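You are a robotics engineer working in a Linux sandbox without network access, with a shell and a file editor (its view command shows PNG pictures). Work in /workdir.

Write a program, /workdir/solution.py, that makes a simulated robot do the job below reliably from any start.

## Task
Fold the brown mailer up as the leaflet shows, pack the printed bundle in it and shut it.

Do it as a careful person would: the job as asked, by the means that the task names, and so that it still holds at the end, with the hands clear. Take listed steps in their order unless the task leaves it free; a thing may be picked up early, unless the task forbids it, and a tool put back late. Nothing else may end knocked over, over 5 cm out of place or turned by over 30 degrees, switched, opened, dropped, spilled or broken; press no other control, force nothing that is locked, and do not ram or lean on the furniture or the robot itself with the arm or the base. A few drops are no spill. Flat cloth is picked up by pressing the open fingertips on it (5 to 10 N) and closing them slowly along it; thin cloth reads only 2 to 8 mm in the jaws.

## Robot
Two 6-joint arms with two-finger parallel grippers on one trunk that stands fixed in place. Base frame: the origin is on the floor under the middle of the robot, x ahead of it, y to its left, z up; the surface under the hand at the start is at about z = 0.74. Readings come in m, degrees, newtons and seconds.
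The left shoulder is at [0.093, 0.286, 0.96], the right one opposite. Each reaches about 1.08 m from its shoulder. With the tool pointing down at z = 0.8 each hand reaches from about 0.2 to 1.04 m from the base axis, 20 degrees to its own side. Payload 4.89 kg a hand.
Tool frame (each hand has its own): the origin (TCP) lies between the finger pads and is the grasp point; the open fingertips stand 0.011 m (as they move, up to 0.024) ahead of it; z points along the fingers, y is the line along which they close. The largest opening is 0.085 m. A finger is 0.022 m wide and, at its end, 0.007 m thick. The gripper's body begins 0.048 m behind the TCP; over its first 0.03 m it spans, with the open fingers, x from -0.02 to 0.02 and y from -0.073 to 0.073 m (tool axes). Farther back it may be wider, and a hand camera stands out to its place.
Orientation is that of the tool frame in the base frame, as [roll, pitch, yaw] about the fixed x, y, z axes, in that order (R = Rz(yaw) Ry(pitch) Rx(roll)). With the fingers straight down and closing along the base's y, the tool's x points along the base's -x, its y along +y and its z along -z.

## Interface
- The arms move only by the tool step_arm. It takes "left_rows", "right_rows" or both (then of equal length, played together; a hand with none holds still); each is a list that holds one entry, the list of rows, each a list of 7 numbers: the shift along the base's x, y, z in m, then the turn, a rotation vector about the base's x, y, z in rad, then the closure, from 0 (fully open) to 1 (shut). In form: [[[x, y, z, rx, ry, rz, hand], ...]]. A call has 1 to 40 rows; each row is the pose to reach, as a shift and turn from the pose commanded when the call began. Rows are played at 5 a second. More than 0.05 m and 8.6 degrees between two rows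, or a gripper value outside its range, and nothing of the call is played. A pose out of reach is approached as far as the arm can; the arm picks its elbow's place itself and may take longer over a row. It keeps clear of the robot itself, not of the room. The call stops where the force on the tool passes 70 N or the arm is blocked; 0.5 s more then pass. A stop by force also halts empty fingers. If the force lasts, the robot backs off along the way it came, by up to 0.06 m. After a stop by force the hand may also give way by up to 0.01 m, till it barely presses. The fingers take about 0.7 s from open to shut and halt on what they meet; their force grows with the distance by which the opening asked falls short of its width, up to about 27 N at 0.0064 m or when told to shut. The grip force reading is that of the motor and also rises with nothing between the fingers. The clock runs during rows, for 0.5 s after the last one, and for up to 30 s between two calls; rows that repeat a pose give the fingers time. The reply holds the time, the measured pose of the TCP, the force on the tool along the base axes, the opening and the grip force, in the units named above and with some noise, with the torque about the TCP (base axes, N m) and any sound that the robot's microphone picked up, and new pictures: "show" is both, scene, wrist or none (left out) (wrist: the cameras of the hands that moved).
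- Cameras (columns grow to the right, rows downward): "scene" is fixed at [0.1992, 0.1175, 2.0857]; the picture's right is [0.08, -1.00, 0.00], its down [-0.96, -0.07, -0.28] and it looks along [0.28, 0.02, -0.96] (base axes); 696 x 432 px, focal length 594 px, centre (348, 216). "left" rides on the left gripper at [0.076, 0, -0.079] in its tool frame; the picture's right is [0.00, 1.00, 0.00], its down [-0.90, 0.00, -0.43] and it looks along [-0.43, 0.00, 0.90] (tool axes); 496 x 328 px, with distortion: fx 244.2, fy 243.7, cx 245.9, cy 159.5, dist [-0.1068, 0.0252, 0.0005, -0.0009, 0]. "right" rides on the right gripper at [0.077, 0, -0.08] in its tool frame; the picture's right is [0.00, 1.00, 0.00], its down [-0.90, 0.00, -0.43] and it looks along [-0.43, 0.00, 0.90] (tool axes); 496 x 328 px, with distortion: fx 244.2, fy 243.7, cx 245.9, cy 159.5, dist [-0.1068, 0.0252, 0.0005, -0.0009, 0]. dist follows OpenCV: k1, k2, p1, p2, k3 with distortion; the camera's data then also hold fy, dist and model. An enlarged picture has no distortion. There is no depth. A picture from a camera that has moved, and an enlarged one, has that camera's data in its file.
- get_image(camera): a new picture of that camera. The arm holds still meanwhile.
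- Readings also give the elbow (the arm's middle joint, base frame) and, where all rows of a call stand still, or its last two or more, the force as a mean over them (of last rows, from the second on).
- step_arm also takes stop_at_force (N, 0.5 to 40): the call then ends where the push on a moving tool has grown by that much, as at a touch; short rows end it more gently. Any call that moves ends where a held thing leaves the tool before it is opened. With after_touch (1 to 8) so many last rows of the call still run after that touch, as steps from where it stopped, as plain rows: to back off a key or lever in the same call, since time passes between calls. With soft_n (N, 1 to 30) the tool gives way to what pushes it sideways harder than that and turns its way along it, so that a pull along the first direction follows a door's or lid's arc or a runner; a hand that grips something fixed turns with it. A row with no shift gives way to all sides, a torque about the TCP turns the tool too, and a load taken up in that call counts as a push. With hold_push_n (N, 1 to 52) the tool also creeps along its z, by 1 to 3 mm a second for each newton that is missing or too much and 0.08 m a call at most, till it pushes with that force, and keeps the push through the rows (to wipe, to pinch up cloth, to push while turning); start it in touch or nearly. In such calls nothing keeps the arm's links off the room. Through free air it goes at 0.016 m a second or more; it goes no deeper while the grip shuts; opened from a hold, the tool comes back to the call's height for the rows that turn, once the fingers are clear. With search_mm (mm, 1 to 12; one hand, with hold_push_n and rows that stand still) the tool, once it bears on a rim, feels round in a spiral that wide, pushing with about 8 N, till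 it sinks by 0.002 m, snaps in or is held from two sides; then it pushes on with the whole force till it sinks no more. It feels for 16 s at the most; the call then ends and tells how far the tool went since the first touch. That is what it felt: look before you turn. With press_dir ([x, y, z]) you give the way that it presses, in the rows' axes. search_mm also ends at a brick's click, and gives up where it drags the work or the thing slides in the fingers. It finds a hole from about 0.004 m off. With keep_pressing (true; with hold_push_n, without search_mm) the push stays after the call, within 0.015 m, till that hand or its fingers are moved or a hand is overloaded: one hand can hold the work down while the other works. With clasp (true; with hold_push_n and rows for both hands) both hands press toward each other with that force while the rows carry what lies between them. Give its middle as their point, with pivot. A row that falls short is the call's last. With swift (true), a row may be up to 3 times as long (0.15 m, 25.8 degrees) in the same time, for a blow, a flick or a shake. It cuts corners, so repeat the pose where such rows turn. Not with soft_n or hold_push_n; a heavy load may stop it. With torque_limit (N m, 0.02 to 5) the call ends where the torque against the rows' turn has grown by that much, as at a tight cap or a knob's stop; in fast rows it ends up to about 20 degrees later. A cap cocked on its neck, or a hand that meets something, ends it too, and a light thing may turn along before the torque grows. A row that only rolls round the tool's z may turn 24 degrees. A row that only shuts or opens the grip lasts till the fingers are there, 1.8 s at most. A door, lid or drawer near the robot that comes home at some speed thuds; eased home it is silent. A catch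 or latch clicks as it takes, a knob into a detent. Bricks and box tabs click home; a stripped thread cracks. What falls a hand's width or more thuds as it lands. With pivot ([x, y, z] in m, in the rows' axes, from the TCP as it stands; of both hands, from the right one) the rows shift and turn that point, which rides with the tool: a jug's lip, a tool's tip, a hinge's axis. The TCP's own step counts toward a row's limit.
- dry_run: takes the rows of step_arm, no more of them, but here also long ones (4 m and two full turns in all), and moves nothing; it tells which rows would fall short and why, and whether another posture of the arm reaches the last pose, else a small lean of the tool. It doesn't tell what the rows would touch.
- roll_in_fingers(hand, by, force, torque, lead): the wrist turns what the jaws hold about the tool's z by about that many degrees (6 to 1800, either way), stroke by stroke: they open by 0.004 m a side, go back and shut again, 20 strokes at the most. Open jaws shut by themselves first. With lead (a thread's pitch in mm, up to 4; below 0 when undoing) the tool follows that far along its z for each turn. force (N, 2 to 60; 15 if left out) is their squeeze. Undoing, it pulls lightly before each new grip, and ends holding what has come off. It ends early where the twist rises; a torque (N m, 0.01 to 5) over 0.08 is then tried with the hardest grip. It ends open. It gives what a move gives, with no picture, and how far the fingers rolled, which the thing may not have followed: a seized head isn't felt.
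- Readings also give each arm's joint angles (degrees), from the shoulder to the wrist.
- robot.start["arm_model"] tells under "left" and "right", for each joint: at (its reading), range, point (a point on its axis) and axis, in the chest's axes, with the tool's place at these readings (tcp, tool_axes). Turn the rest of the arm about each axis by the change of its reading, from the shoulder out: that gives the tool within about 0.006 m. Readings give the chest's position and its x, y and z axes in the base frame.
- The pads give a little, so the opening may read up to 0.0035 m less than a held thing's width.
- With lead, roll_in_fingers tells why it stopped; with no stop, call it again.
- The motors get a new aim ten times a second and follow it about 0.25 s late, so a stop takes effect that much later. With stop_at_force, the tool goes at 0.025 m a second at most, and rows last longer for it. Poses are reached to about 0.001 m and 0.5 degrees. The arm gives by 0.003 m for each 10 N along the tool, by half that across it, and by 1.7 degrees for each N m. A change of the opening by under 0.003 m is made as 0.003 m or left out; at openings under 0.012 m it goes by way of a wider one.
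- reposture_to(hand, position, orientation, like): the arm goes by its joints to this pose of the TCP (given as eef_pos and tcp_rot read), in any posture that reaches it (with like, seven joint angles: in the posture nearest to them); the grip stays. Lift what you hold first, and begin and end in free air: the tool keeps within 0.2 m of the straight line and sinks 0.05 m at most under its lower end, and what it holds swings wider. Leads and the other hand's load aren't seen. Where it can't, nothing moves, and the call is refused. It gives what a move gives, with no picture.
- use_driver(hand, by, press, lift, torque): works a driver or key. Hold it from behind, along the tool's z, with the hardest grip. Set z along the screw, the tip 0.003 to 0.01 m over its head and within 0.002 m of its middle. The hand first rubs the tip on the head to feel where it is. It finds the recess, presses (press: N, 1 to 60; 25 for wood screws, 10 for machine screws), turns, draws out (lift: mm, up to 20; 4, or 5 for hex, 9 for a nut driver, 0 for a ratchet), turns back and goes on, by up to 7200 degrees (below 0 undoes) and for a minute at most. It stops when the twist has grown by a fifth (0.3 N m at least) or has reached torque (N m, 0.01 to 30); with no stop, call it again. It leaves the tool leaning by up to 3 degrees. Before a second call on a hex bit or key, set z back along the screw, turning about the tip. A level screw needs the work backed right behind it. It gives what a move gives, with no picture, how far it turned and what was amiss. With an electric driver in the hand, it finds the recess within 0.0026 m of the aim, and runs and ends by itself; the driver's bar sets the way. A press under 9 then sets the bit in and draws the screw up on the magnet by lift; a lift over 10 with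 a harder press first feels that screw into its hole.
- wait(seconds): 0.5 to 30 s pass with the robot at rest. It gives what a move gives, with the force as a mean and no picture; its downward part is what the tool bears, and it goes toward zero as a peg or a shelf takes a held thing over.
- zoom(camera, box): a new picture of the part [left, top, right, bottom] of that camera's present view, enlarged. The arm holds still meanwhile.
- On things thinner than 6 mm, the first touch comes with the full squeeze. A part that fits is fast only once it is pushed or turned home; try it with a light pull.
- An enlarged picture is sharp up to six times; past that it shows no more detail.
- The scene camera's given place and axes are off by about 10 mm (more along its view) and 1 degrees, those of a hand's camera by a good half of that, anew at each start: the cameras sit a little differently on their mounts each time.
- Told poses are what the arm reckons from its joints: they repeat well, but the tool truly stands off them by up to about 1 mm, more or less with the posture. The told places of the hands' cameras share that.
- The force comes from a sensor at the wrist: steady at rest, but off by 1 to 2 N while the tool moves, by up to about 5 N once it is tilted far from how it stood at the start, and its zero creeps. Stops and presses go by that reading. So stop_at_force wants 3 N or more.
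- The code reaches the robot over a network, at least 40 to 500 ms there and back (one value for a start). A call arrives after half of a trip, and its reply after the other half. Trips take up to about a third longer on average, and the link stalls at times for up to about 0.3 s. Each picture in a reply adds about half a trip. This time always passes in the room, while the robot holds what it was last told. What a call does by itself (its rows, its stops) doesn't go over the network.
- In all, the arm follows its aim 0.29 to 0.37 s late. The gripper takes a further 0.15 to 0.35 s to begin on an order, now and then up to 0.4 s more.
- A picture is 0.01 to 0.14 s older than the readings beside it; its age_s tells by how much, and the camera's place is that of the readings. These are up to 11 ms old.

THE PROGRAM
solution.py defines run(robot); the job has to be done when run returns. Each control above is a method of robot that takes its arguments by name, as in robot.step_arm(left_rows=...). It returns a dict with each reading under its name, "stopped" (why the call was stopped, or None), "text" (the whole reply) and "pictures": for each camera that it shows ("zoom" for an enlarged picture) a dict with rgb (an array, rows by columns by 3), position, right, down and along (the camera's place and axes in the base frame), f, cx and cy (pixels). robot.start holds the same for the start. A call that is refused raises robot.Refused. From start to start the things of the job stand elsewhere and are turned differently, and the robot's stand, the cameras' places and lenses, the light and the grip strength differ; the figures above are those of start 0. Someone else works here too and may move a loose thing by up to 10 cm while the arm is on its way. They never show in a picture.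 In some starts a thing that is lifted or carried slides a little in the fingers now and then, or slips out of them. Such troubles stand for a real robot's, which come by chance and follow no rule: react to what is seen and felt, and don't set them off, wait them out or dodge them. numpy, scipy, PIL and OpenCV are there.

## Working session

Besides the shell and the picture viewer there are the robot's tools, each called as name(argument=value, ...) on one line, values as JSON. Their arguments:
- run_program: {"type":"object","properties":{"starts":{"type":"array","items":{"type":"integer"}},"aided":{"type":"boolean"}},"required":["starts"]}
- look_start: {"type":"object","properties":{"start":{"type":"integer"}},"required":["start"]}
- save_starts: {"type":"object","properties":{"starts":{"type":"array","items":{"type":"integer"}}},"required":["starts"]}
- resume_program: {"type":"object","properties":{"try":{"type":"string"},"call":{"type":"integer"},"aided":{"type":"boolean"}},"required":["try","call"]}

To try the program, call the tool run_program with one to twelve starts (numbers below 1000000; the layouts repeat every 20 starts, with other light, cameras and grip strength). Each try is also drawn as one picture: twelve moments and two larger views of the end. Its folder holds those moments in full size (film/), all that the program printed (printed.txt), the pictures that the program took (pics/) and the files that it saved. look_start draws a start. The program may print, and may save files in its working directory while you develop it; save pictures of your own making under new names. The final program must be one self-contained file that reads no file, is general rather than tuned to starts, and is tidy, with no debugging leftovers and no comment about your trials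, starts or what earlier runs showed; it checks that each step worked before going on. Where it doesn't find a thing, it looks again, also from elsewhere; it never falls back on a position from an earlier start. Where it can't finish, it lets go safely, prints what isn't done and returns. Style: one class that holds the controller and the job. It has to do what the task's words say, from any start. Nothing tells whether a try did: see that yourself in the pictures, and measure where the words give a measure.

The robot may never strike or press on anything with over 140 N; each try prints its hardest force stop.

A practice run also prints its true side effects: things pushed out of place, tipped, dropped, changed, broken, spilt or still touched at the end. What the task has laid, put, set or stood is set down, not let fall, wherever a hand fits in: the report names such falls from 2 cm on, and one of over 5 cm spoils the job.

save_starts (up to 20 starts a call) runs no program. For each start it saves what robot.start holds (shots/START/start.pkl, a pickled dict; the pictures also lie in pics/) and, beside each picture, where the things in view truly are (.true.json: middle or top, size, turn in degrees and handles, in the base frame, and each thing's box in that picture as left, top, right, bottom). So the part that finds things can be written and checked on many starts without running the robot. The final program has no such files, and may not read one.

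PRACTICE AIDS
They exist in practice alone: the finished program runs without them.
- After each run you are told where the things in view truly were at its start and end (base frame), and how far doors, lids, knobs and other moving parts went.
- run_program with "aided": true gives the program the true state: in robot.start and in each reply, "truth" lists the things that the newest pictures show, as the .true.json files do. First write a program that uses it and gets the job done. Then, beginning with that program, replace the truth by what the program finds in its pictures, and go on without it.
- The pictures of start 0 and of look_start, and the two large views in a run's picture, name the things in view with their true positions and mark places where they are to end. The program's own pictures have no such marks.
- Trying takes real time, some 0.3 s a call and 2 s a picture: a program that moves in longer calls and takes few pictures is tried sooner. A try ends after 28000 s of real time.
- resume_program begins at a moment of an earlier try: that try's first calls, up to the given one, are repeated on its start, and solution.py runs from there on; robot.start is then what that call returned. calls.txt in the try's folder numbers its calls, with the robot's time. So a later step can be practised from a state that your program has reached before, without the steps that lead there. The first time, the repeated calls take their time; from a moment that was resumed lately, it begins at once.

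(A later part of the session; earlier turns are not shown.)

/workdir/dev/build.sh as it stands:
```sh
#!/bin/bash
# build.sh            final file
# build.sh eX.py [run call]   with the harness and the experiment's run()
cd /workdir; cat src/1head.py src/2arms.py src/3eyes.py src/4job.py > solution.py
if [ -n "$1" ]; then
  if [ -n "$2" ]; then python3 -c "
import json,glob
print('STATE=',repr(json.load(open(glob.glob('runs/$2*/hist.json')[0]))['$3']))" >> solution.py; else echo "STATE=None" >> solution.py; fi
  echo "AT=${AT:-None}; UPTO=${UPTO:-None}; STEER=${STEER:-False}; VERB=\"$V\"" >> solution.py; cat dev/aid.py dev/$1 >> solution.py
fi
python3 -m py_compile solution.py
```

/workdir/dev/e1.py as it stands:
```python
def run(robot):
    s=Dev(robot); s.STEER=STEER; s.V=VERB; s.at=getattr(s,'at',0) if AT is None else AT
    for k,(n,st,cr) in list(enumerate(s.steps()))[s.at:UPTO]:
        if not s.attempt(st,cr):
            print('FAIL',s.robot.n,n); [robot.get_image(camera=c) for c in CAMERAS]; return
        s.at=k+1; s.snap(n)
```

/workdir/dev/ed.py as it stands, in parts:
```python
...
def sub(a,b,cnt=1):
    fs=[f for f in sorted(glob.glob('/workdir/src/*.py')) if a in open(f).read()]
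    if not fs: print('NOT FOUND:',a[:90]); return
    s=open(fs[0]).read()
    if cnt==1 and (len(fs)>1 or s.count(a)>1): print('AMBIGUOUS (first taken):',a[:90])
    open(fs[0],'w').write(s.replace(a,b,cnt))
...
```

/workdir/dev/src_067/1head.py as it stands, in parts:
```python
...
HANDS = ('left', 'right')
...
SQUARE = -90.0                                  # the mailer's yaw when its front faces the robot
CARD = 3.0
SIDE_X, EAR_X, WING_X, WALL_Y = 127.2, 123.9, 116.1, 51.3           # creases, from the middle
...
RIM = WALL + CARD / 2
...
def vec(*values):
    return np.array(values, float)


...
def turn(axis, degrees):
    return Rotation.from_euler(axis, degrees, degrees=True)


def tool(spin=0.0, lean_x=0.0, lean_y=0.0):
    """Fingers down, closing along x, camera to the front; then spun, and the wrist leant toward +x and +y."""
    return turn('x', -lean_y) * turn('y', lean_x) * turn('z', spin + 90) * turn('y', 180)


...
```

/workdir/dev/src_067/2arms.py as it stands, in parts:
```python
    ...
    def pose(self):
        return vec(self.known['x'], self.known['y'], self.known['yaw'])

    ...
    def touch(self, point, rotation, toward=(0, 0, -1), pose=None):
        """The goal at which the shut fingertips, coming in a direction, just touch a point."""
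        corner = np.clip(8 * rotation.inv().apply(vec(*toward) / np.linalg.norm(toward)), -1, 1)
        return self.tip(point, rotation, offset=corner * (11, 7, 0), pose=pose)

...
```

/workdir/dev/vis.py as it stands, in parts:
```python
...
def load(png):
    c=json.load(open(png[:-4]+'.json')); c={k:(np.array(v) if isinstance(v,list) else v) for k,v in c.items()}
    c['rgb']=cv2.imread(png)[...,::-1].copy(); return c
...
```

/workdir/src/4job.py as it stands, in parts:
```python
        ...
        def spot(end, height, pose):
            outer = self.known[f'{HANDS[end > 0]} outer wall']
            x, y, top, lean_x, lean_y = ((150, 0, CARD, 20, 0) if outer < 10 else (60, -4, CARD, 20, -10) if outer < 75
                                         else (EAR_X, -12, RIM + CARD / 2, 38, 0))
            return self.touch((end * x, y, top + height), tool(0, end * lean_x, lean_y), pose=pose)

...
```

```bash
cd /workdir && cat src/4job.py
```

```text
    # ------------------------------------------------------------------ room to work

    def crowding(self, poses, points, front):
        """For each pose, by how far points of the mailer's frame reach into the leaflet, the board or over the edge."""
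        cos, sin = cos_sin(poses[:, 2:])
        x = poses[:, :1] + cos * points[:, 0] - sin * points[:, 1]
        y = poses[:, 1:2] + sin * points[:, 0] + cos * points[:, 1]
        cos, sin = cos_sin(self.board[2])
        dx, dy = x - self.board[0], y - self.board[1]
        overlaps = [np.minimum(BOARD[0] / 2 - np.abs(cos * dx + sin * dy),
                               BOARD[1] / 2 - np.abs(cos * dy - sin * dx)).max(1) + 12]
        if self.limits[1]:
            overlaps.append((x - self.limits[1][0] - self.limits[1][1] * y).max(1) + 14)
        if self.limits[-1]:
            overlaps.append(2 * (self.limits[-1][0] + self.limits[-1][1] * poses[:, 1] + front - poses[:, 0]))
        return np.maximum(overlaps, 0).sum(0)

    def footprint(self):
        (origin, axes), (turns, shifts) = self.frame(), self.panel_frames()
        points = np.einsum('nij,nj->ni', turns[self.owner], self.marks[:, 0]) + shifts[self.owner]
        return axes.inv().apply(points - origin)[::3, :2]

    def make_room(self):
        """Slides the mailer, if need be, to where it lies square and in reach, with room for the hands round it."""
        front, back, side = (125, 250, 240) if self.known['back wall'] < 70 else (100, 150, 300)
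        room = vec(*((x, back) for x in range(-100, 101, 50)), *((k * side, y) for k in (-1, 1) for y in range(-80, 81, 20)))
        grid = np.stack(np.meshgrid(np.arange(300, 560, 4.0), np.arange(-100, 440, 8.0), [SQUARE]), -1).reshape(-1, 3)
        for _ in range(5):
            body, now = self.footprint(), self.pose()
            poses = np.vstack([grid, now])
            cost = (self.crowding(poses, np.vstack([body, room]), front) + 0.1 * np.abs(poses[:, 0] - 470)
                    + 0.03 * np.abs(poses[:, 1] - 200))
            goal = grid[cost[:-1].argmin()]
            if cost[-1] < cost.min() + 3 and abs(now[2] - SQUARE) < 4:
                return
            shares = np.linspace(0, 1, 7)[1:, None]
            ways = [now + (goal - now) * shares + np.sin(np.pi * shares) * (dx, dy, 0)
                    for dx in (0, -20, -40, -60) for dy in (0, 25, -25, 50, -50)]
            self.drag(min(ways, key=lambda way: self.crowding(way, body, 20).sum()))
        raise RuntimeError('the mailer could not be slid to a place with room round it')

    def drag(self, way):
        """Slides the mailer through poses with a light press of both hands, each on its side wall or beside it."""
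        def spot(end, height, pose):
            outer = self.known[f'{HANDS[end > 0]} outer wall']
            x, y, top, lean_x, lean_y = ((150, 0, CARD, 20, 0) if outer < 10 else (60, -4, CARD, 20, -10) if outer < 75
                                         else (EAR_X, -12, RIM + CARD / 2, 38, 0))
            return self.touch((end * x, y, top + height), tool(0, end * lean_x, lean_y), pose=pose)

        def both(height, poses=(None,)):
            return [[spot(end, height, pose) for pose in poses] for end in (1, -1)]

        self.side, start = 1, self.pose()
        self.move(*both(85), rest=1)
        if self.look() < 10:
            self.move(*both(6), step=20)
            self.move(*both(-3), step=4, rest=1)
            self.move(*both(-3, list(way + self.pose() - start)), step=8)
            self.shift_pose(way[-1] - start)
            self.move(*both(85))
        self.move(self.home(), self.home(-1), rest=1)
        self.look(anywhere=True)

    # ------------------------------------------------------------------ folding

    def fold(self, name, push, top, wanted, limit, dwell=10, view=None):
        """Over-folds a panel with `push`, further each time, until it springs back to about the wanted angle."""
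        for _ in range(4):
            if self.known[name] > wanted - 4:
                return
            push(top, dwell)
            self.move(view or self.home(), rest=1)
            self.look({name: (0, 124)})
            if self.known[name] > 45:
                top += 1.7 * (wanted - self.known[name])
                top, dwell = min(top, limit), 30 if top > limit else dwell
        if self.known[name] < wanted - 12:
            raise RuntimeError(f'the {name} stays at {self.known[name]:.0f} degrees')

    def lifter(self, heading, crease, flipped=False):
        """Goals for the open fingers' leading corners, by distance beyond a crease and height."""
        def goal(distance, height, lean=0, skew=0, roll=0):
            rotation = (turn('z', heading + np.degrees(skew / 67)) * turn('y', -np.degrees(roll / 67))
                        * tool(180 * flipped, 0, -lean))
            return self.tip(turn('z', heading).apply([0, -crease - distance, height]), rotation, 60,
                            (11 if flipped else -11, 0, 0))
        return goal

    def pry(self, goal, edge, push):
        """Gets under a flat panel's edge: one finger lifts it by friction, then the other takes it over lower down.

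        Returns a maker of goals that follow the edge up.
        """
        self.move(goal(edge + 9, 70, 0, 6))
        self.move(goal(edge + 9, 5, 0, 6), step=15)
        self.move(goal(edge + 9, -1.5, 0, 6), step=3)
        table, give = self.tip_now(self.worker)[2] + 0.1, push / 3
        self.move([goal(edge + 9, table + 0.6, 0, 6), goal(edge + 6, table, 0, 6), goal(edge + 3 - give, table, 0, 6)], step=3)
        start, inward = goal(edge + 9, table, 0, 6)[0], goal(edge + 8, table, 0, 6)[0]
        edge += 6 - (self.measured(self.worker)[0] - start) @ (inward - start)
        near = edge - give
        self.move(goal(near + 3, table, 0, 6))
        self.move(goal(near + 3, table + 3, 0, 6, 6), rest=1)
        self.move([goal(near + 0.8, table + 3, 0, 0, 6), goal(near + 3, table + 3, 0, -6, 6),
                   goal(near + 3, table + 1, 0, -6, 0), goal(near, table + 1.5)])
        return near - 0.7, table

    @staticmethod
    def under_edge(goal, radius, table, stations):
        """Goals at which an edge at each (angle, height on the fingers, lean) rides on the fingers."""
        return [goal(radius * cos_sin(angle)[0] - high * cos_sin(lean)[1],
                     table + radius * cos_sin(angle)[1] - high * cos_sin(lean)[0], lean) for angle, high, lean in stations]

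    def front_wall(self):
        self.side = 1
        self.hold((0, 6, CARD), tool(-90, 0, 35), 40)
        self.fold('front wall', self.push_front_wall, 156, 87, 162)
        self.release()

    def push_front_wall(self, top, dwell):
        goal, rest = self.lifter(0, WALL_Y), self.known['front wall']

        def face(angle):
            cos, sin = cos_sin(angle)
            return goal(41 * cos + 1.5 * sin, 1.5 + 41 * sin - 1.5 * cos, 10)

        self.move(goal(70, 110))
        radius, table = WALL - 4, 0
        if rest < 10:
            radius, table = self.pry(goal, WALL, 13)
        else:
            self.move(goal(WALL * cos_sin(rest)[0] + 15, max(2, WALL * cos_sin(rest)[1] - 14), 10), step=15)
        stations = [(14, 6, 8), (22, 6, 15), (32, 8, 15), (45, 10, 15), (60, 12, 15)]
        self.move(self.under_edge(goal, radius, table, [station for station in stations if station[0] > rest])
                  + [face(angle) for angle in np.linspace(max(75, rest - 5), top, 8)], step=7)
        self.wait(dwell)
        self.move([face(angle) for angle in np.linspace(top, 60, 6)] + [goal(40, 110)], step=15)

    def back_wall(self):
        """The lid's crease would give before the back wall's, so that one is broken first, with the floor as a lever."""
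        def pinch(tilt, opening=0.0, radius=16, press=0):
            angle = self.known['front wall'] + 0.75 * tilt
            (cos, sin), (wall_cos, wall_sin) = cos_sin(tilt), cos_sin(angle)
            return self.tip((70, WALL_Y - 2 * WALL_Y * cos - radius * wall_cos, 1.5 + 2 * WALL_Y * sin + radius * wall_sin - press),
                            turn('x', 90 - angle) * tool(90, 15), opening)

        self.side = 1
        self.hold((-35, 70, CARD), tool(-90, -20, 35), 28)
        self.move(pinch(0, 30, 90))
        self.move(pinch(0, 30), step=20)
        self.move(pinch(0), rest=2)
        self.move([pinch(tilt) for tilt in (*np.linspace(0, 56, 7)[1:], 44, 32)], step=10)
        self.move(holder=[self.touch((-35, 70, 13), tool(-90, -20, 35)), self.tip((-70, 60, 140), tool(-90, -20, 15)),
                          self.tip((-70, 10, 140), tool(-90, -15))])
        self.move([pinch(tilt) for tilt in (21, 10, 0)] + [pinch(0, press=2)], step=10)
        self.press((-70, 10, CARD), tool(-90, -15), 15)
        self.move([pinch(0, 30)] * 3 + [pinch(0, 30, 90), self.home()], rest=1)
        self.known['back wall'] = 22
        self.look({'back wall': (0, 60)})
        self.side = -1
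        self.press((-155, -10, CARD), tool(90, -40), 34, [self.tip((-175, -10, 90), tool(90, -40))])
        self.move([self.tip((70, 10, 125), tool(90, 15)), self.home()], rest=1)
        self.look({'back wall': (0, 60)})
        self.fold('back wall', self.push_back_wall, 152, 87, 156, 15)
        self.release()

    def behind_lid(self, angle, radius=WALL + LID + FLAP):
        """The worker's goal at the outside of the back wall, lid and tuck flap, which stand at an angle."""
        cos, sin = cos_sin(angle)
        drop = np.interp(angle, (14, 30, 80, 105), (12, 22, 22, 0))
        return self.touch((-50, WALL_Y + radius * cos + 1.5 * sin, 1.5 + radius * sin - 1.5 * cos - drop),
                          tool(0, 0, np.interp(angle, (90, 125), (0, 22))), (0, -sin, min(cos, 0)))

    def push_back_wall(self, top, dwell):
        rest = self.known['back wall']
        cos, sin = cos_sin(rest)
        if rest < 45:
            way = [self.tip((-50, WALL_Y + 199 * cos + 20, height), tool()) for height in (170, 199 * sin - 20)]
        else:
            way = [self.tip((-50, 170, 240), tool()), self.behind_lid(rest - 12)]
        self.move([self.tip((190, 130, 240), tool())] + way)
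        stations = [(angle, 199) for angle in (22, 30, 38, 46, 55, 68, 80)] + [(95, 190), (108, 175), (120, 150), (132, 100), (141, 60)]
        stations = [station for station in stations if station[0] > rest - 2]
        self.move([self.behind_lid(*station) for station in stations], step=14)
        self.move(self.behind_lid(top, 43), step=6)
        self.wait(dwell)
        self.move([self.behind_lid(*station) for station in ((141, 60), (132, 100), (120, 150), (108, 175), (95, 190), (80, 199), (62, 199))]
                  + [self.tip((-50, 170, 240), tool()), self.tip((190, 130, 240), tool())], step=20)

    def ears(self, side):
        self.side = side
        self.hold((-10, -4, CARD), tool(0, -22, -10), ranges={f'{self.worker} {end} ear': (-60, 124) for end in ('front', 'back')})
        for end, name in ((1, 'back ear'), (-1, 'front ear')):
            self.fold(f'{self.worker} {name}', lambda top, dwell: self.push_ear(end, name, top, dwell), 160, 90, 172)
        self.release()

    def push_ear(self, end, name, top, dwell):
        def face(angle, gap=0.0, shift=(0, 0, 0)):
            cos, sin = cos_sin(angle)
            along, normal = vec(cos, -end * sin, 0), vec(-sin, -end * cos, 0)
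            rotation = tool() if end < 0 else tool(90, np.interp(angle, (-20, 60, 160), (38, 28, 5)),
                                                   -np.interp(angle, (60, 160), (20, 30)))
            shaft = rotation.apply([0, 0, -1])
            higher = shaft / shaft[2] * (24, 24, 0)
            thickness = np.abs(rotation.inv().apply(normal)) @ (11, 7, 0)
            return self.tip(vec(EAR_X, end * WALL_Y, 22) + 30 * along - normal * (1.5 + thickness + gap)
                            - higher * np.clip(higher @ normal / 4, 0, 1) + shift, rotation)

        start = self.known[f'{self.worker} {name}'] - 20
        self.move([face(start, 6, (0, 0, 88))] if end < 0 else
                  [self.tip((215, 30, 90), tool(90, 20, -10)), face(start, 6, (45, 0, 23))])
        self.move(face(start, 6), step=20)
        self.move([face(angle) for angle in np.linspace(start + 15, top, 11)], step=10)
        self.wait(dwell)
        self.move([face(angle) for angle in np.linspace(top, 70, 6)] + [face(70, 8)]
                  + [face(70, 8, (0, 0, 80) if end < 0 else (45, 0, 60))], step=15)

    def straighten_walls(self):
        """Folding the ears drags the long walls outward; an ear on a leaning wall would hold its side wall up."""
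        rotation = tool(0, 15)
        self.look({'front wall': (66, 104), 'back wall': (66, 104)})
        if self.known['front wall'] < 87:
            way = [self.tip((90, -90, 130), rotation), self.tip((90, -85, 42), rotation)]
            self.move(way)
            self.move(self.tip((90, -60, 42), rotation), step=6, rest=4)
            self.move(way[::-1] + [self.home()])
        if self.known['back wall'] < 87:
            way = [self.tip((200, 0, 230), rotation), self.tip((170, 125, 230), rotation), self.tip((80, 125, 180), rotation)]
            self.move(way)
            self.move(self.tip((80, 52, 180), rotation), step=10, rest=4)
            self.move(way[::-1] + [self.home()], rest=1)
        self.look({'front wall': (66, 104), 'back wall': (66, 104)})

    def side_wall(self, side):
        self.side = side
        outer, top, _ = self.side_creases()
        self.hold((-10, -4, CARD), tool(0, -22, -10))
        if self.known[f'{self.holder} outer wall'] < 75:
            self.straighten_walls()
        if self.known[outer] > 5:
            self.look_at_side()
        for _ in range(3):
            if self.known[outer] + self.known[top] > 15:
                break
            self.raise_side()
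            self.move(self.front_view(), rest=1)
            self.look({outer: (0, 60), top: (-4, 40)})
        self.move(holder=self.raised(self.holder, (self.push(self.holder) - 16) / STIFFNESS))
        for _ in range(3):
            self.heard = ''
            if self.known[outer] < 75:
                self.roll_side()
            self.seat_tab()
            self.look_at_side('click' in self.heard)
            if 'click' in self.heard:
                break
        if self.known[outer] < 75:
            raise RuntimeError(f'the {self.worker} side wall does not stay up')
        self.known.update({'front wall': 88.5, 'back wall': 88.5, f'{self.worker} front ear': 89.5, f'{self.worker} back ear': 89.5})
        self.move(self.home())
        self.release()

    def side_creases(self):
        return [f'{self.worker} {name}' for name in ('outer wall', 'wall top', 'inner wall')]

    def look_at_side(self, locked=False):
        """Tells whether the worker's side lies open, has sprung back as a hook or stands rolled up."""
        creases, shapes = self.side_creases(), [(89.5, 94, 85)]
        self.move([self.raised(self.worker, 50), self.front_view()], rest=1)
< truncated lines 270-314 >
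        self.move([self.tip((116, -12, 20), tool(0, -2), 32), self.tip((120, -12, 17), tool(0, -4), 24)], step=5)

    def seat_tab(self):
        """Squeezes the side wall, so that its tab finds the slot as it springs back, and presses it home from above."""
        def astride(height, opening, x=EAR_X):
            return self.tip((x, -12, height), tool(), opening)

        if self.tip_now(self.worker)[2] > RIM:
            self.move(astride(90, 24))
            self.move(astride(17, 24), step=15)
        for height in (17, 17, 20, 23, 26):
            self.move(astride(height, 0, 121), rest=3)
            if self.opening(self.worker) < 3 * CARD + 1.5:
                break
        self.move(astride(18, 0))
        self.move(astride(18, 26), rest=3)
        self.move([astride(72, 26), astride(72, 0)], rest=2)
        self.move(astride(46, 0), step=4, rest=1)
        self.move(astride(72, 0))

    # ------------------------------------------------------------------ packing

    def bundle_in_frame(self):
        """The bundle's x, y and turn in the mailer's frame, mirrored like the worker's goals."""
        origin, axes = self.frame()
        x, y, _ = axes.inv().apply(vec(*self.bundle[:2], 0) - origin)
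        return x * self.side, y, ((self.bundle[2] - self.known['yaw'] + 90) % 180 - 90) * self.side

    def packed(self):
        x, y, _ = self.bundle_in_frame()
        return abs(x) < 20 and abs(y) < 35 and self.bundle[3] < RIM

    def look_at_bundle(self, heights, hands=HANDS, reach=130):
        """Measures the bundle, near where it was; returns whether it was seen."""
        found = self.label_pose([self.picture(hand) for hand in hands], heights, self.bundle, reach)
        if found[4] > 0.12:
            self.bundle = found
        return found[4] > 0.12

    def find_bundle(self):
        """Looks for the bundle in the mailer, then all round it."""
        self.move(self.home(), rest=1)
        self.look()
        self.bundle = (*self.pose(), CARD + BUNDLE[2])
        if self.look_at_bundle([CARD + BUNDLE[2]], reach=60):
            return
        for x, y in ((300, 0), (420, 80), (250, -80)):
            self.move(self.hover((x, y, 300), tool()), rest=1)
            if self.look_at_bundle([BUNDLE[2], BUNDLE[2] + BOARD[2], BUNDLE[2] + RIM], reach=650):
                return
        raise RuntimeError('the bundle could not be found')

    def pack(self):
        self.side = 1
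        self.side = 1 if self.bundle_in_frame()[0] > -150 else -1
        for _ in range(5):
            self.find_bundle()
            x, y, twist = self.bundle_in_frame()
            if not self.packed():
                self.fetch_bundle()
            elif abs(x) + 0.4 * abs(twist) > 3 or not -12 < y < 15:
                self.grip(self.way_out(x, y, twist)[::-1] + [self.tip((x, y, 25), tool(90 + twist, 0, -10), BUNDLE[1] + 8)])
                self.move(self.raised(self.worker, 6), step=3)
                self.lay_bundle(0, 25.5)
            else:
                return
        raise RuntimeError('the bundle does not lie in the middle of the mailer')

    def carry(self, point, rotation):
        return (*self.tip(point, rotation, BUNDLE[1])[:2], 0.0)

    def grip(self, way):
        self.move(way[0])
        self.move(way, step=12)
        self.move((*way[-1][:2], BUNDLE[1] - 4))
        self.move((*way[-1][:2], 0.0), rest=2)
        self.carrying = self.aim[self.worker]
        if abs(self.opening(self.worker) - BUNDLE[1]) > 8:
            raise RuntimeError('the fingers missed the bundle')

    def fetch_bundle(self):
        """Grips the bundle across its middle, brings it over the mailer, checks how it sits in the hand and lays it in."""
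        for _ in range(4):
            x, y, twist = self.bundle_in_frame()
            self.move(self.tip((x, y, self.bundle[3] + 100), tool((twist + 120) % 180 - 30), 70), rest=1)
            if not self.look_at_bundle([BUNDLE[2], BUNDLE[2] + BOARD[2], BUNDLE[2] + RIM]):
                return
            if np.linalg.norm(vec(*self.bundle_in_frame()[:2]) - (x, y)) < 15:
                break
        x, y, twist = self.bundle_in_frame()
        rotation, top = tool((twist + 120) % 180 - 30), self.bundle[3]
        self.grip([self.tip((x, y, top + rise), rotation, 70) for rise in (15, -BUNDLE[2] / 2)])
        self.move(self.carry((x, y, top + 2), rotation), step=10)
        self.move([self.carry((max(x, 330), y, top + 2), rotation), self.carry((330, -40, 48), tool(90))], step=20, rest=1)
        self.check_place()
        self.move([self.carry(point, tool(90)) for point in ((265, -40, 48), (255, -40, 92), (0, -30, 92))], step=20, rest=1)
        self.check_place()
        (origin, axes), held = self.frame(), self.tip_now(self.worker)
        self.bundle = (*(origin + axes.apply(held * (self.side, 1, 1)))[:2], self.known['yaw'], held[2] + BUNDLE[2] / 2)
        if not self.look_at_bundle(held[2] + np.arange(4, 27, 2), [self.worker], 40):
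            raise RuntimeError('the bundle does not sit in the hand as it should')
        x = held[0] - self.bundle_in_frame()[0]
        self.move([self.carry((x, -2, z), tool(90, 0, -10)) for z in (held[2] - 2, 50)], step=8)
        self.lay_bundle(x, 5.5 + BUNDLE[2] + held[2] - self.bundle[3])

    def check_place(self):
        """With one camera blocked by the bundle, the other only has to tell whether the mailer has been moved."""
        before = dict(self.known)
        if self.look() < 6:
            self.known = before

    def lay_bundle(self, x, height):
        """Lowers the bundle, rolled a little so that the gripper clears the lid, until the floor takes it."""
        self.move([self.carry((x, -2, z), tool(90, 0, -10)) for z in (height + 6, height)], step=4, rest=1)
        self.carrying = None
        self.move((*self.aim[self.worker][:2], BUNDLE[1] + 8), rest=3)
        self.move(self.way_out(x, -2), step=12)

    def way_out(self, x, y, twist=0.0):
        return [self.tip((x, y - back, z), tool(90 + twist, 0, -10), BUNDLE[1] + 8) for back, z in ((8, 70), (30, 130))]

    def set_down(self):
        """Takes the bundle, if it is still in the hand, back to where it was taken."""
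        (position, rotation, _), self.carrying = self.carrying, None
        if self.opening(self.worker) > BUNDLE[1] - 10:
            self.move([self.raised(self.worker, 95 - self.tip_now(self.worker)[2]),
                       (position + (0, 0, 70), rotation, 0.0), (position + (0, 0, 1), rotation, 0.0)], step=15)

    # ------------------------------------------------------------------ the lid

    def lid_wing(self, side):
        self.side = side
        self.hold((-40, -15, CARD + BUNDLE[2]), tool(0, -22, -25), 22)
        self.fold(f'{self.worker} lid wing', self.push_wing, 146, 84, 165, 3, self.lid_view())
        self.move(self.home())
        self.release()

    def push_wing(self, top, dwell):
        def face(angle, gap=0.0):
            cos, sin = cos_sin(angle)
            normal = vec(-sin, -cos, 0)
            return self.touch(vec(WING_X, 52, RIM + 42) + 31 * vec(cos, -sin, 0) - normal * (1.5 + gap),
                              tool(0, 45, np.interp(angle, (0, 140), (12, -12))), normal)

        rest = self.known[f'{self.worker} lid wing']
        behind = [self.tip((200, 90, 130), tool(0, 45, 12))] if rest < 45 else []
        self.move([self.tip((230, 0, 150), tool(0, 30)), *behind, face(rest, 14)])
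        self.move([face(angle) for angle in np.linspace(rest, top, 11)], step=8)
        self.wait(dwell)
        self.move([face(angle) for angle in np.linspace(top, 65, 6)] + [face(65, 30)], step=12)

    def tuck_flap(self):
        self.side = 1
        self.hold((-40, -15, CARD + BUNDLE[2]), tool(0, -22, -25), 22)
        self.fold('tuck flap', self.push_flap, 150, 82, 165, 3, self.lid_view())
        self.move(self.home())
        self.release()

    def push_flap(self, top, dwell):
        def on_flap(angle, radius, out=0.0):
            cos, sin = cos_sin(angle)
            return vec(50, 52 - radius * sin + out * cos, RIM + LID + radius * cos + out * sin)

        def pinch(angle, opening=0.0, radius=14):
            return self.tip(on_flap(angle, radius), tool(90, 0, -angle), opening)

        def edge(angle, above=1.5):
            return self.tip(on_flap(angle, FLAP) + (0, 0, above), tool(0, 15))

        def face(angle):
            return self.touch(on_flap(angle, 40, 1.5), tool(0, 15, -np.interp(angle, (90, 150), (0, 25))),
                              (0, -cos_sin(angle)[0], -cos_sin(angle)[1]))

        if self.known['tuck flap'] < 15:
            self.move([self.tip((150, 0, 240), tool(60), 30), pinch(0, 30, 70)])
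            self.move(pinch(0, 30), step=15)
            self.move(pinch(0), rest=2)
            self.move([pinch(angle) for angle in (*range(6, 61, 6), 50, 40, 30)])
            self.move(pinch(30, 30), rest=2)
            self.move([pinch(30, 30, 75), self.tip((150, -20, 220), tool(0, 15)), self.lid_view()], rest=1)
            self.look({'tuck flap': (0, 60)})
        rest = self.known['tuck flap']
        self.move([self.tip((150, 0, 240), tool(0, 15)), edge(rest, 40), edge(rest, 7)])
        self.move([edge(angle) for angle in np.linspace(rest, max(90, rest), 7)]
                  + [face(angle) for angle in np.linspace(105, top, 5)], step=6)
        self.wait(dwell)
        self.move([face(angle) for angle in np.linspace(top, 60, 7)] + [self.tip((50, 0, 220), tool(0, 15))], step=12)

    def on_lid(self, slope, press=6.0):
        """The holder's goal on the lid, near enough to its crease to take a force that keeps the mailer from sliding."""
        cos, sin = cos_sin(slope)
        above = CARD / 2 - press
        return self.touch((-40, 52 - 60 * cos + above * sin, RIM + 60 * sin + above * cos), tool(0, -35), (0, -1, -1))

    def shut_lid(self):
        self.side = 1
        if self.known['lid'] < 70:
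            self.lower_lid()
            self.tuck_in()
        else:
            self.move(holder=self.on_lid(10, -110), rest=1)
            self.look()
            self.move(holder=self.on_lid(20), step=15)
        for slope, press in ((14, 6), (7, 6), (0, 7), (0, 11)):
            self.move(holder=self.on_lid(slope, press), step=4, rest=1)
            if self.push(self.holder) > 25:
                break
        self.move(self.home(), [self.on_lid(10, -110), self.home(-1)], rest=1)
        self.look({'lid': (20, 92)})
        if self.known['lid'] < 78:
            raise RuntimeError('the lid has sprung open')

    def lower_lid(self):
        """A steep lid can only be led by its top corner; once it is low enough, the other hand takes it over."""
        def corner(slope, press=1.0):
            cos, sin = cos_sin(slope)
            return self.touch((-40, 52 - LID * cos, RIM + LID * sin + 1.5 - press), tool(0, -35))

        self.move(holder=[self.tip((-170, 0, 210), tool(0, -25)), corner(90, -45)], rest=1)
        self.look()
        rest = 90 - self.known['lid']
        self.move(holder=corner(rest, -12))
        self.move(holder=[corner(slope, 3) for slope in np.linspace(rest, 39, 8)], step=5, rest=1)
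        if self.push(self.holder) > 18:
            raise RuntimeError('the lid is stuck')
        if self.look({'lid': (44, 58)}) > 10:
            raise RuntimeError('the mailer has been moved')
        self.side = -1
        self.move(holder=[self.tip((-100, 30, 170), tool(0, -35)), self.on_lid(38, -10)], step=20)
        self.move(holder=self.on_lid(38), step=4, rest=1)
        self.move([self.raised(self.worker, 20), self.tip((90, -90, 150), tool(0, 35, -12))], step=15)

    def tuck_in(self):
        """One hand leads the lid down; the other pushes the flap in behind the front wall."""
        def flap(slope, angle, radius=35, gap=0.0):
            (cos, sin), (flap_cos, flap_sin) = cos_sin(slope), cos_sin(slope - angle)
            point = vec(12, 52 - LID * cos - radius * flap_cos, RIM + LID * sin + radius * flap_sin)
            return self.touch(point + vec(0, flap_sin, flap_cos) * (1.5 + gap), tool(0, 35, -12), (0, 1, -0.3))

        rest = self.known['tuck flap']
        self.move(flap(38, rest - 12, gap=15))
        self.move([flap(38, angle) for angle in np.linspace(rest, 113, 5)], step=5)
        for slope, radius in ((32, 35), (27, 31), (21, 25)):
            self.move(flap(slope, 115, radius), self.on_lid(slope), step=5)
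            if self.push(self.holder) > 25:
                raise RuntimeError('the lid is stuck')
        self.move([flap(21, 100, 25, 12), self.tip((90, -110, 130), tool(0, 35, -12))], step=10)

    # ------------------------------------------------------------------ the job

    def steps(self):
        """What is to be done, how, and the creases that an interruption leaves uncertain."""
        return [
            ('find the blank and the bundle', self.survey, []),
            ('make room for the long walls', self.make_room, []),
            ('fold the front wall up', self.front_wall, ['front wall']),
            ('fold the back wall up', self.back_wall, ['back wall']),
            ('make room for the side walls', self.make_room, []),
            ('fold the right ears in', lambda: self.ears(1), ['right front ear', 'right back ear']),
            ('fold the left ears in', lambda: self.ears(-1), ['left front ear', 'left back ear']),
            ('lock the left side wall', lambda: self.side_wall(-1), ['left outer wall']),
            ('lock the right side wall', lambda: self.side_wall(1), ['right outer wall']),
            ('pack the bundle', self.pack, []),
            ('fold the left lid wing', lambda: self.lid_wing(-1), ['left lid wing']),
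            ('fold the right lid wing', lambda: self.lid_wing(1), ['right lid wing']),
            ('fold the tuck flap', self.tuck_flap, ['tuck flap']),
            ('shut the lid', self.shut_lid, ['lid', 'tuck flap'])]

    def attempt(self, step, creases):
        """Does a step; after a fault, draws back, finds the mailer again and goes on from how it then stands."""
        for tries in range(4):
            try:
                if tries:
                    self.retreat()
                    if self.limits:
                        self.find_again({name: (0, 92 if name == 'lid' else 110) for name in creases})
                        self.make_room()
                step()
                return True
            except (RuntimeError, self.robot.Refused) as fault:
                print(f'Interrupted: {fault}')
        return False

    def work(self):
        steps = self.steps()
        for number, (_, step, creases) in enumerate(steps):
            if not self.attempt(step, creases):
                with contextlib.suppress(RuntimeError, self.robot.Refused):
                    self.retreat()
                print('Not done: ' + '; '.join(what for what, _, _ in steps[number:]) + '.')
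                return
        print('The mailer is folded, packed and shut.')


def run(robot):
    MailerJob(robot).work()
```

```bash
cd /workdir && sed -n 264,318p src/4job.py; cat dev/aid.py; cat dev/ed.py; ls runs | tail -20
```

```text
        return [f'{self.worker} {name}' for name in ('outer wall', 'wall top', 'inner wall')]

    def look_at_side(self, locked=False):
        """Tells whether the worker's side lies open, has sprung back as a hook or stands rolled up."""
        creases, shapes = self.side_creases(), [(89.5, 94, 85)]
        self.move([self.raised(self.worker, 50), self.front_view()], rest=1)
        if not locked:
            pictures, fits = [self.picture(hand) for hand in HANDS], []
            for shape in shapes + [(0, curl, curl) for curl in range(0, 66, 4)]:
                self.known.update(zip(creases, shape))
                score = self.scan(pictures, creases[0], [shape[0]] if shape[0] else np.arange(0, 70, 2.0))
                fits.append((score, [self.known[name] for name in creases]))
            shapes = [max(fits)[1]]
        self.known.update(zip(creases, shapes[0]))

    def raise_side(self):
        crease = SIDE_X + WALL + STRIP / 2
        goal = self.lifter(90, crease, flipped=True)

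        def arc(angle, radius, lean):
            return goal(radius * cos_sin(angle)[0] + SIDE_X - crease, 1.5 + radius * cos_sin(angle)[1], lean)

        self.move(self.tip((240, -10, 130), tool(), 60))
        radius, table = self.pry(goal, 52.4, 8)
        self.move(self.under_edge(goal, radius, table, ((14, 6, 8), (22, 6, 15), (32, 8, 22), (45, 12, 32), (52, 20, 42))), step=6)
        self.move([arc(14, 76, 44), arc(25, 72, 45), arc(45, 70, 45), arc(70, 70, 45)], step=8)
        self.move([arc(50, 70, 45), arc(25, 72, 45), arc(15, 120, 43), arc(30, 160, 20)], step=15)

    def roll_side(self):
        """Stands the side up and rolls its inner wall over the ears, between the fingers."""
        def arc(angle, radius, lean):
            cos, sin = cos_sin(angle)
            return self.touch((SIDE_X + radius * cos, -12, 1.5 + radius * sin), tool(0, lean), (-1, 0, 0))

        def roll(angle, radius, opening=None, outer=90):
            (cos, sin), (half_cos, half_sin) = cos_sin(angle), cos_sin(angle / 2)
            x, _, z = turn('y', 90 - outer).apply([1.5 * cos - STRIP * half_sin - radius * sin, 0,
                                                   WALL + STRIP * half_cos + radius * cos + 1.5 * sin])
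            x += 7 * (angle + outer < 180)
            opening = opening or 1.7 - x
            return self.tip((SIDE_X + x + opening / 2, -12, 1.5 + z), tool(), opening)

        rest, top, inner = (self.known[name] for name in self.side_creases())
        if top + inner < 70:
            self.move([arc(rest, 160, 15), arc(rest / 2, 125, 30), arc(rest - 6, 85, 35)])
            self.move([arc(40, 85, 33), arc(60, 85, 28), arc(80, 85, 20)], step=12)
            self.move([roll(20, 30, 20), roll(45, 33, 35), roll(70, 35, 50), roll(95, 35, 50), roll(115, 35, 42)], step=8)
        else:
            self.move([self.tip((235, -12, 110), tool(), 50), roll(top + inner, 35, 50, rest - 20)])
            self.move([roll(top + inner + 10, 35, 50, outer) for outer in np.linspace(rest - 10, 90, 8)], step=8)
        self.move([roll(130, 35), roll(145, 35)], step=8)
        self.move([self.tip((116, -12, 20), tool(0, -2), 32), self.tip((120, -12, 17), tool(0, -4), 24)], step=5)

    def seat_tab(self):
        """Squeezes the side wall, so that its tab finds the slot as it springs back, and presses it home from above."""


# ======== development harness: logs pictures and the truth, may steer by the truth ========
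import pickle, json, time, traceback
np.set_printoptions(precision=1, suppress=True, linewidth=170)
def short(n): return ''.join(w[0] for w in n.split()).upper()
class Spy:
    "counts calls and gathers the truth"
    def __init__(s, robot):
        s._r=robot; s.start=robot.start; s.Refused=robot.Refused; s.n=0; s.truth={}; s.fresh={}; s.take(robot.start)
    def take(s,r):
        t=r.get('truth')
        if t:
            t=t['things'] if isinstance(t,dict) else t
            t={x['name'].replace('brown mailer ',''):x for x in t}; s.truth.update(t); s.fresh.update(t); s.last=list(t)
    def __getattr__(s,k):
        f=getattr(s._r,k)
        def g(**kw):
            r=f(**kw); s.n+=1; s.take(r)
            for l in r.get('text','').splitlines():
                if 'left the tool' not in l and not re.match(r'(t:|taken|chest|stopped: None|stops so|truth|(left|right)_|(left|right) joints allow)',l) and 'times as' not in l and 'so far' not in l: print(f' *[{s.n}]',l[:190].replace('; the commanded pose is now the measured one','').replace('heard: ',''),end='')
            return r
        return g
def true_pose(T):
    A=[];B=[]
    if 'brown mailer' in T: A.append((0,0)); B.append(T['brown mailer']['centre'][:2])
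    for n,q in {'left outer wall':(-127.2,0),'right outer wall':(127.2,0),'back wall':(0,51.3),'front wall':(0,-51.3)}.items():
        if n in T: A.append(q); B.append(T[n]['pivot'][:2])
    if len(A)<3: return None if 'brown mailer' not in T else vec(*T['brown mailer']['centre'][:2],T['brown mailer']['yaw']/1000)*1000
    A=np.array(A);B=np.array(B)*1000; a=A-A.mean(0); b=B-B.mean(0)
    yaw=np.degrees(np.arctan2((a[:,0]*b[:,1]-a[:,1]*b[:,0]).sum(),(a*b).sum()))
    return vec(*(B.mean(0)-turn('z',yaw).apply([*A.mean(0),0])[:2]),yaw)
class Dev(MailerJob):
    STEER=False; EXTRA=False; at=0; KEEP=('at','known','aim','side','bundle','board','limits')
    def __init__(s,robot):
        s.shots=[]; s.log=[]; s.hist={}
        super().__init__(Spy(robot))
        if STATE:
            st=pickle.loads(bytes.fromhex(STATE)); s.robot.n=st.pop('n'); s.robot.truth={**st.pop('truth'),**s.robot.truth}; st.pop('holding',0); s.__dict__.update(st)
    def snap(s,tag):
        s.hist[s.robot.n]=pickle.dumps({**{k:getattr(s,k) for k in s.KEEP},'n':s.robot.n,'truth':{k:v for k,v in s.robot.truth.items() if 'bundle' in k or 'leaflet' in k}}).hex()
        json.dump(s.hist,open('hist.json','w')); print(f" ={s.at-1}@{s.robot.n}",end='')
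    def picture(s,camera,raw=None):
        p=super().picture(camera,raw)
        s.shots.append({**{k:v for k,v in p.items() if k not in('rgb','layers')},'png':cv2.imencode('.png',p['rgb'])[1],'reading':{k:v for k,v in s.reading.items() if k.endswith(('eef_pos','tcp_rot','width'))}})
        return p
    def record(s,tag,before,**kw):
        s.log.append(dict(tag=tag,n=s.robot.n,shots=s.shots,before=before,after=dict(s.known),truth=dict(s.robot.truth),fresh=list(s.robot.fresh),side=s.side,**kw)); s.shots=[]
        pickle.dump(s.log[-1],open(f'look{s.robot.n:03d}.pkl','wb'))
    def survey(s):
        before=dict(s.known)
        try: return super().survey()
        finally:
            s.record('survey',before); p=true_pose(s.robot.truth)
            if p is not None: print('survey',s.pose()-p,vec(*(s.bundle or [0])),end='')
    def look(s,ranges=None,anywhere=False):
        before=dict(s.known); s.robot.fresh={}; s.shots=[]; start=s.pose(); lost=''
        try: r=super().look(ranges,anywhere)
        except RuntimeError as e:
            if not s.STEER: raise
            lost='LOST '; s.known=dict(before)
        finally:
            if s.EXTRA and ranges and np.linalg.norm(s.aim[s.worker][0]-s.home()[0])<15:
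                s.move(s.hover((200,20,200),tool(75,25)),rest=1); s.picture(s.worker); s.move(s.home(),rest=1)
            s.record('look',before,ranges=ranges or {},anywhere=anywhere)
        T=s.robot.fresh; p=true_pose(T); out=''
        if p is not None:
            e=s.pose()-p; e[2]=(e[2]+180)%360-180; e[:2]=turn('z',-p[2]).apply([*e[:2],0])[:2]; bad=lost or np.abs(e*(1,1,2)).max()>3
            if bad: out+=f'{lost}pose err {e}{"!!"*bool(bad)} '
            if bad and s.STEER: s.known.update(x=p[0],y=p[1],yaw=p[2])
        for n in NAMES[1:]:
            if n in T:
                d=s.known[n]-T[n]['now']; bad=abs(d)>5 and (n in (ranges or {}) or abs(d)>20)
                if bad and n!='lid' or abs(d)>8 and n=='lid': out+=f"{short(n)} {s.known[n]:.0f}/{T[n]['now']:.0f}!! "
                elif n in (ranges or {}) and ranges[n][1]==124: out+=f"{T[n]['now']:.0f}"
                if bad and s.STEER: s.known[n]=T[n]['now']
        if not T: out+=' '.join(f'{short(n)} {s.known[n]:.0f}' for n in ranges or {})
        mv=np.linalg.norm((s.pose()-start)*(1,1,2))
        if mv>6: out+=f' moved {mv:.0f} -> {s.pose()}'
        if out: print(f' @{s.robot.n} '*(len(out)>3)+out,end='')
        return mv
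    def look_at_bundle(s,heights,*a,**k):
        before=dict(s.known); s.robot.fresh={}; s.shots=[]; b0=s.bundle
        ok=super().look_at_bundle(heights,*a,**k); s.record('bundle',before,heights=heights,b0=b0,b1=s.bundle)
        b=s.robot.fresh.get('printed bundle')
        if not ok: return ok
        if b:
            c=vec(*b['centre'])*1000; e=vec(*s.frame()[1].inv().apply([*(s.bundle[:2]-c[:2]),0])[:2],(s.bundle[2]-b['yaw']+90)%180-90,s.bundle[3]-c[2]+720); bad=np.abs(e[:3]).max()>4
            if np.abs(e[:3]).max()>2.2 or s.bundle[4]<.2 or s.bundle[3]<45: print(f' @{s.robot.n} bundle',vec(*s.bundle_in_frame()),'err',e,'%.2f'%s.bundle[4],'!!'*int(bad),end='')
            if bad and s.STEER: s.bundle=(c[0],c[1],b['yaw'],c[2]-720,1)
        else: print(f' @{s.robot.n} bundle',vec(*s.bundle_in_frame()),s.bundle[3],'%.2f'%s.bundle[4],end='')
        return ok
    def fold(s,name,push,*a,**k):
        def p(top,dwell): print(f' {short(name)}{top:.0f}>',end=''); return push(top,dwell)
        return super().fold(name,p,*a,**k)
    V=None; H=False
    def move(s,*a,**k):
        r=super().move(*a,**k)
        if s.H:
            T=s.robot.truth; print(f"  [{s.robot.n} z{s.tip_now(s.holder)[2]:.0f} {s.push(s.holder):.0f}N",*[f"{short(n)}{T[n]['now']:.0f}" for n in ('lid','tuck flap') if n in s.robot.last],*([] if (p:=true_pose({k:T[k] for k in s.robot.last})) is None else ['d%.0f'%(p[0]-s.known['x'])]),end=']')
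        elif s.V:
            T=s.robot.truth; p=true_pose({k:T[k] for k in s.robot.last}); inv=s.frame()[1].inv(); m=vec(s.side,1,1)
            f=lambda h:' '.join('%.0f'%v for v in inv.apply(s.reading[h+'_contact_force'])*m)
            print(f'  {s.robot.n}',s.tip_now(s.worker),'w%.1f'%s.opening(s.worker),f'W[{f(s.worker)}] H[{f(s.holder)}]',*[f"{short(n)} {T[n]['now']:.1f}" for n in NAMES[1:] if n in s.robot.last and short(n) in s.V.split()],'' if p is None else vec(*(inv.apply([*(p-s.pose())[:2],0])*m)[:2],p[2]-s.known['yaw']))
        return r
    def look_at_side(s,locked=False):
        before=dict(s.known); s.robot.fresh={}; s.shots=[]; super().look_at_side(locked)
        if not locked:
            s.record('side',before); T=s.robot.fresh
            print(f' @{s.robot.n} side',*[f"{short(n)} {s.known[n]:.0f}/{T.get(n,{}).get('now',-99):.0f}" for n in s.side_creases()])
    def shut_lid(s):
        v=s.V; s.H=bool(v)
        try: super().shut_lid()
        finally: s.V=v; s.H=False
import glob
def sub(a,b,cnt=1):
    fs=[f for f in sorted(glob.glob('/workdir/src/*.py')) if a in open(f).read()]
    if not fs: print('NOT FOUND:',a[:90]); return
    s=open(fs[0]).read()
    if cnt==1 and (len(fs)>1 or s.count(a)>1): print('AMBIGUOUS (first taken):',a[:90])
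    open(fs[0],'w').write(s.replace(a,b,cnt))
def put(name,text):
    "replace a whole method"
    import re
    for f in sorted(glob.glob('/workdir/src/*.py')):
        s=open(f).read(); m=re.search(r'^    def %s\(.*?(?=^    (def |@|# ---)|^def |\Z)'%name,s,re.S|re.M)
        if m: open(f,'w').write(s[:m.start()]+(text.strip('\n')+'\n\n' if text else '')+s[m.end():]); return
    print('NO METHOD',name)
063_start1
063_start10
063_start14
063_start5
064_start10
065_start10
066_start10
067_start1
067_start2
067_start3
067_start6
068_start1
069_start1
070_start27
070_start28
070_start29
070_start31
070_start32
070_start33
071_start29
```

```bash
cd /workdir && PYTHONPATH=dev python3 - <<'EOF'
from ed import *
sub('''        def spot(end, height, pose):
            outer = self.known[f'{HANDS[end > 0]} outer wall']
            x, y, top, lean_x, lean_y = ((150, 0, CARD, 20, 0) if outer < 10 else (60, -4, CARD, 20, -10) if outer < 75
                                         else (EAR_X, -12, RIM + CARD / 2, 38, 0))
            return self.touch((end * x, y, top + height), tool(0, end * lean_x, lean_y), pose=pose)

        def both(height, poses=(None,)):
            return [[spot(end, height, pose) for pose in poses] for end in (1, -1)]
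''','''        def spot(end, height, pose):
            outer, skew = self.known[f'{HANDS[end > 0]} outer wall'], pose[2] - SQUARE
            if self.known['back wall'] < 10:
                point, rotation = (end * 150, 0, CARD), turn('z', -skew) * tool(skew, end * 12, 20)
            elif outer < 10:
                point, rotation = (end * 150, 0, CARD), tool(0, end * 20)
            elif outer < 75:
                point, rotation = (end * 60, -4, CARD), tool(0, end * 20, -10)
            else:
                point, rotation = (end * EAR_X, -12, RIM + CARD / 2), tool(0, end * 38)
            return self.touch(vec(*point) + (0, 0, height), rotation, pose=pose)

        def both(height, poses=None):
            return [[spot(end, height, pose) for pose in poses or [self.pose()]] for end in (1, -1)]
''')
EOF
dev/build.sh e1.py; python3 - <<'EOF'
import json,glob
for n in range(20):
    f=glob.glob(f'/workdir/shots/{n}/pics/*scene*.true.json')
    d=json.load(open(f[0])); d=d['things'] if isinstance(d,dict) else d
    o={t['name']:t for t in d}
    m=o.get('brown mailer'); b=o.get('printed bundle'); l=[t for k,t in o.items() if 'leaflet' in k]
    print(n,[round(v*1000) for v in m['centre'][:2]],round(m['yaw']),'| bundle',b and [round(v*1000) for v in b['centre'][:2]],b and round(b['yaw']),'| leaflet',l and [round(v*1000) for v in l[0]['centre'][:2]])
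EOF
```

```text
0 [491, 186] -111 | bundle [544, -158] 76 | leaflet []
1 [385, 170] -106 | bundle [390, -163] 17 | leaflet []
2 [455, 121] -119 | bundle [447, -225] 176 | leaflet [826, 74]
3 [404, 228] -93 | bundle [434, -157] -31 | leaflet []
4 [452, 171] -97 | bundle [529, -143] -156 | leaflet [826, 299]
5 [424, 274] -88 | bundle [389, -105] -52 | leaflet [773, 340]
6 [371, 221] -115 | bundle [389, -190] -139 | leaflet [787, 200]
7 [412, 140] -111 | bundle [413, -149] -174 | leaflet [812, 290]
8 [383, 177] -86 | bundle [374, -176] 9 | leaflet [767, 193]
9 [417, 185] -66 | bundle [449, -151] 3 | leaflet []
10 [398, 33] -107 | bundle [458, -286] -139 | leaflet [836, 121]
11 [441, 93] -102 | bundle [577, -177] 41 | leaflet [878, 231]
12 [365, 148] -118 | bundle [488, -154] 165 | leaflet [736, 259]
13 [382, 100] -73 | bundle [429, -266] -33 | leaflet [815, 44]
14 [453, 221] -98 | bundle [514, -95] 67 | leaflet [816, 249]
15 [403, 218] -109 | bundle [387, -189] 153 | leaflet []
16 [432, 260] -99 | bundle [437, -132] -28 | leaflet []
17 [437, 148] -120 | bundle [426, -189] -16 | leaflet [814, 206]
18 [387, 219] -105 | bundle [440, -156] 150 | leaflet [781, 188]
19 [337, 202] -106 | bundle [485, -169] 44 | leaflet [758, 137]
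```

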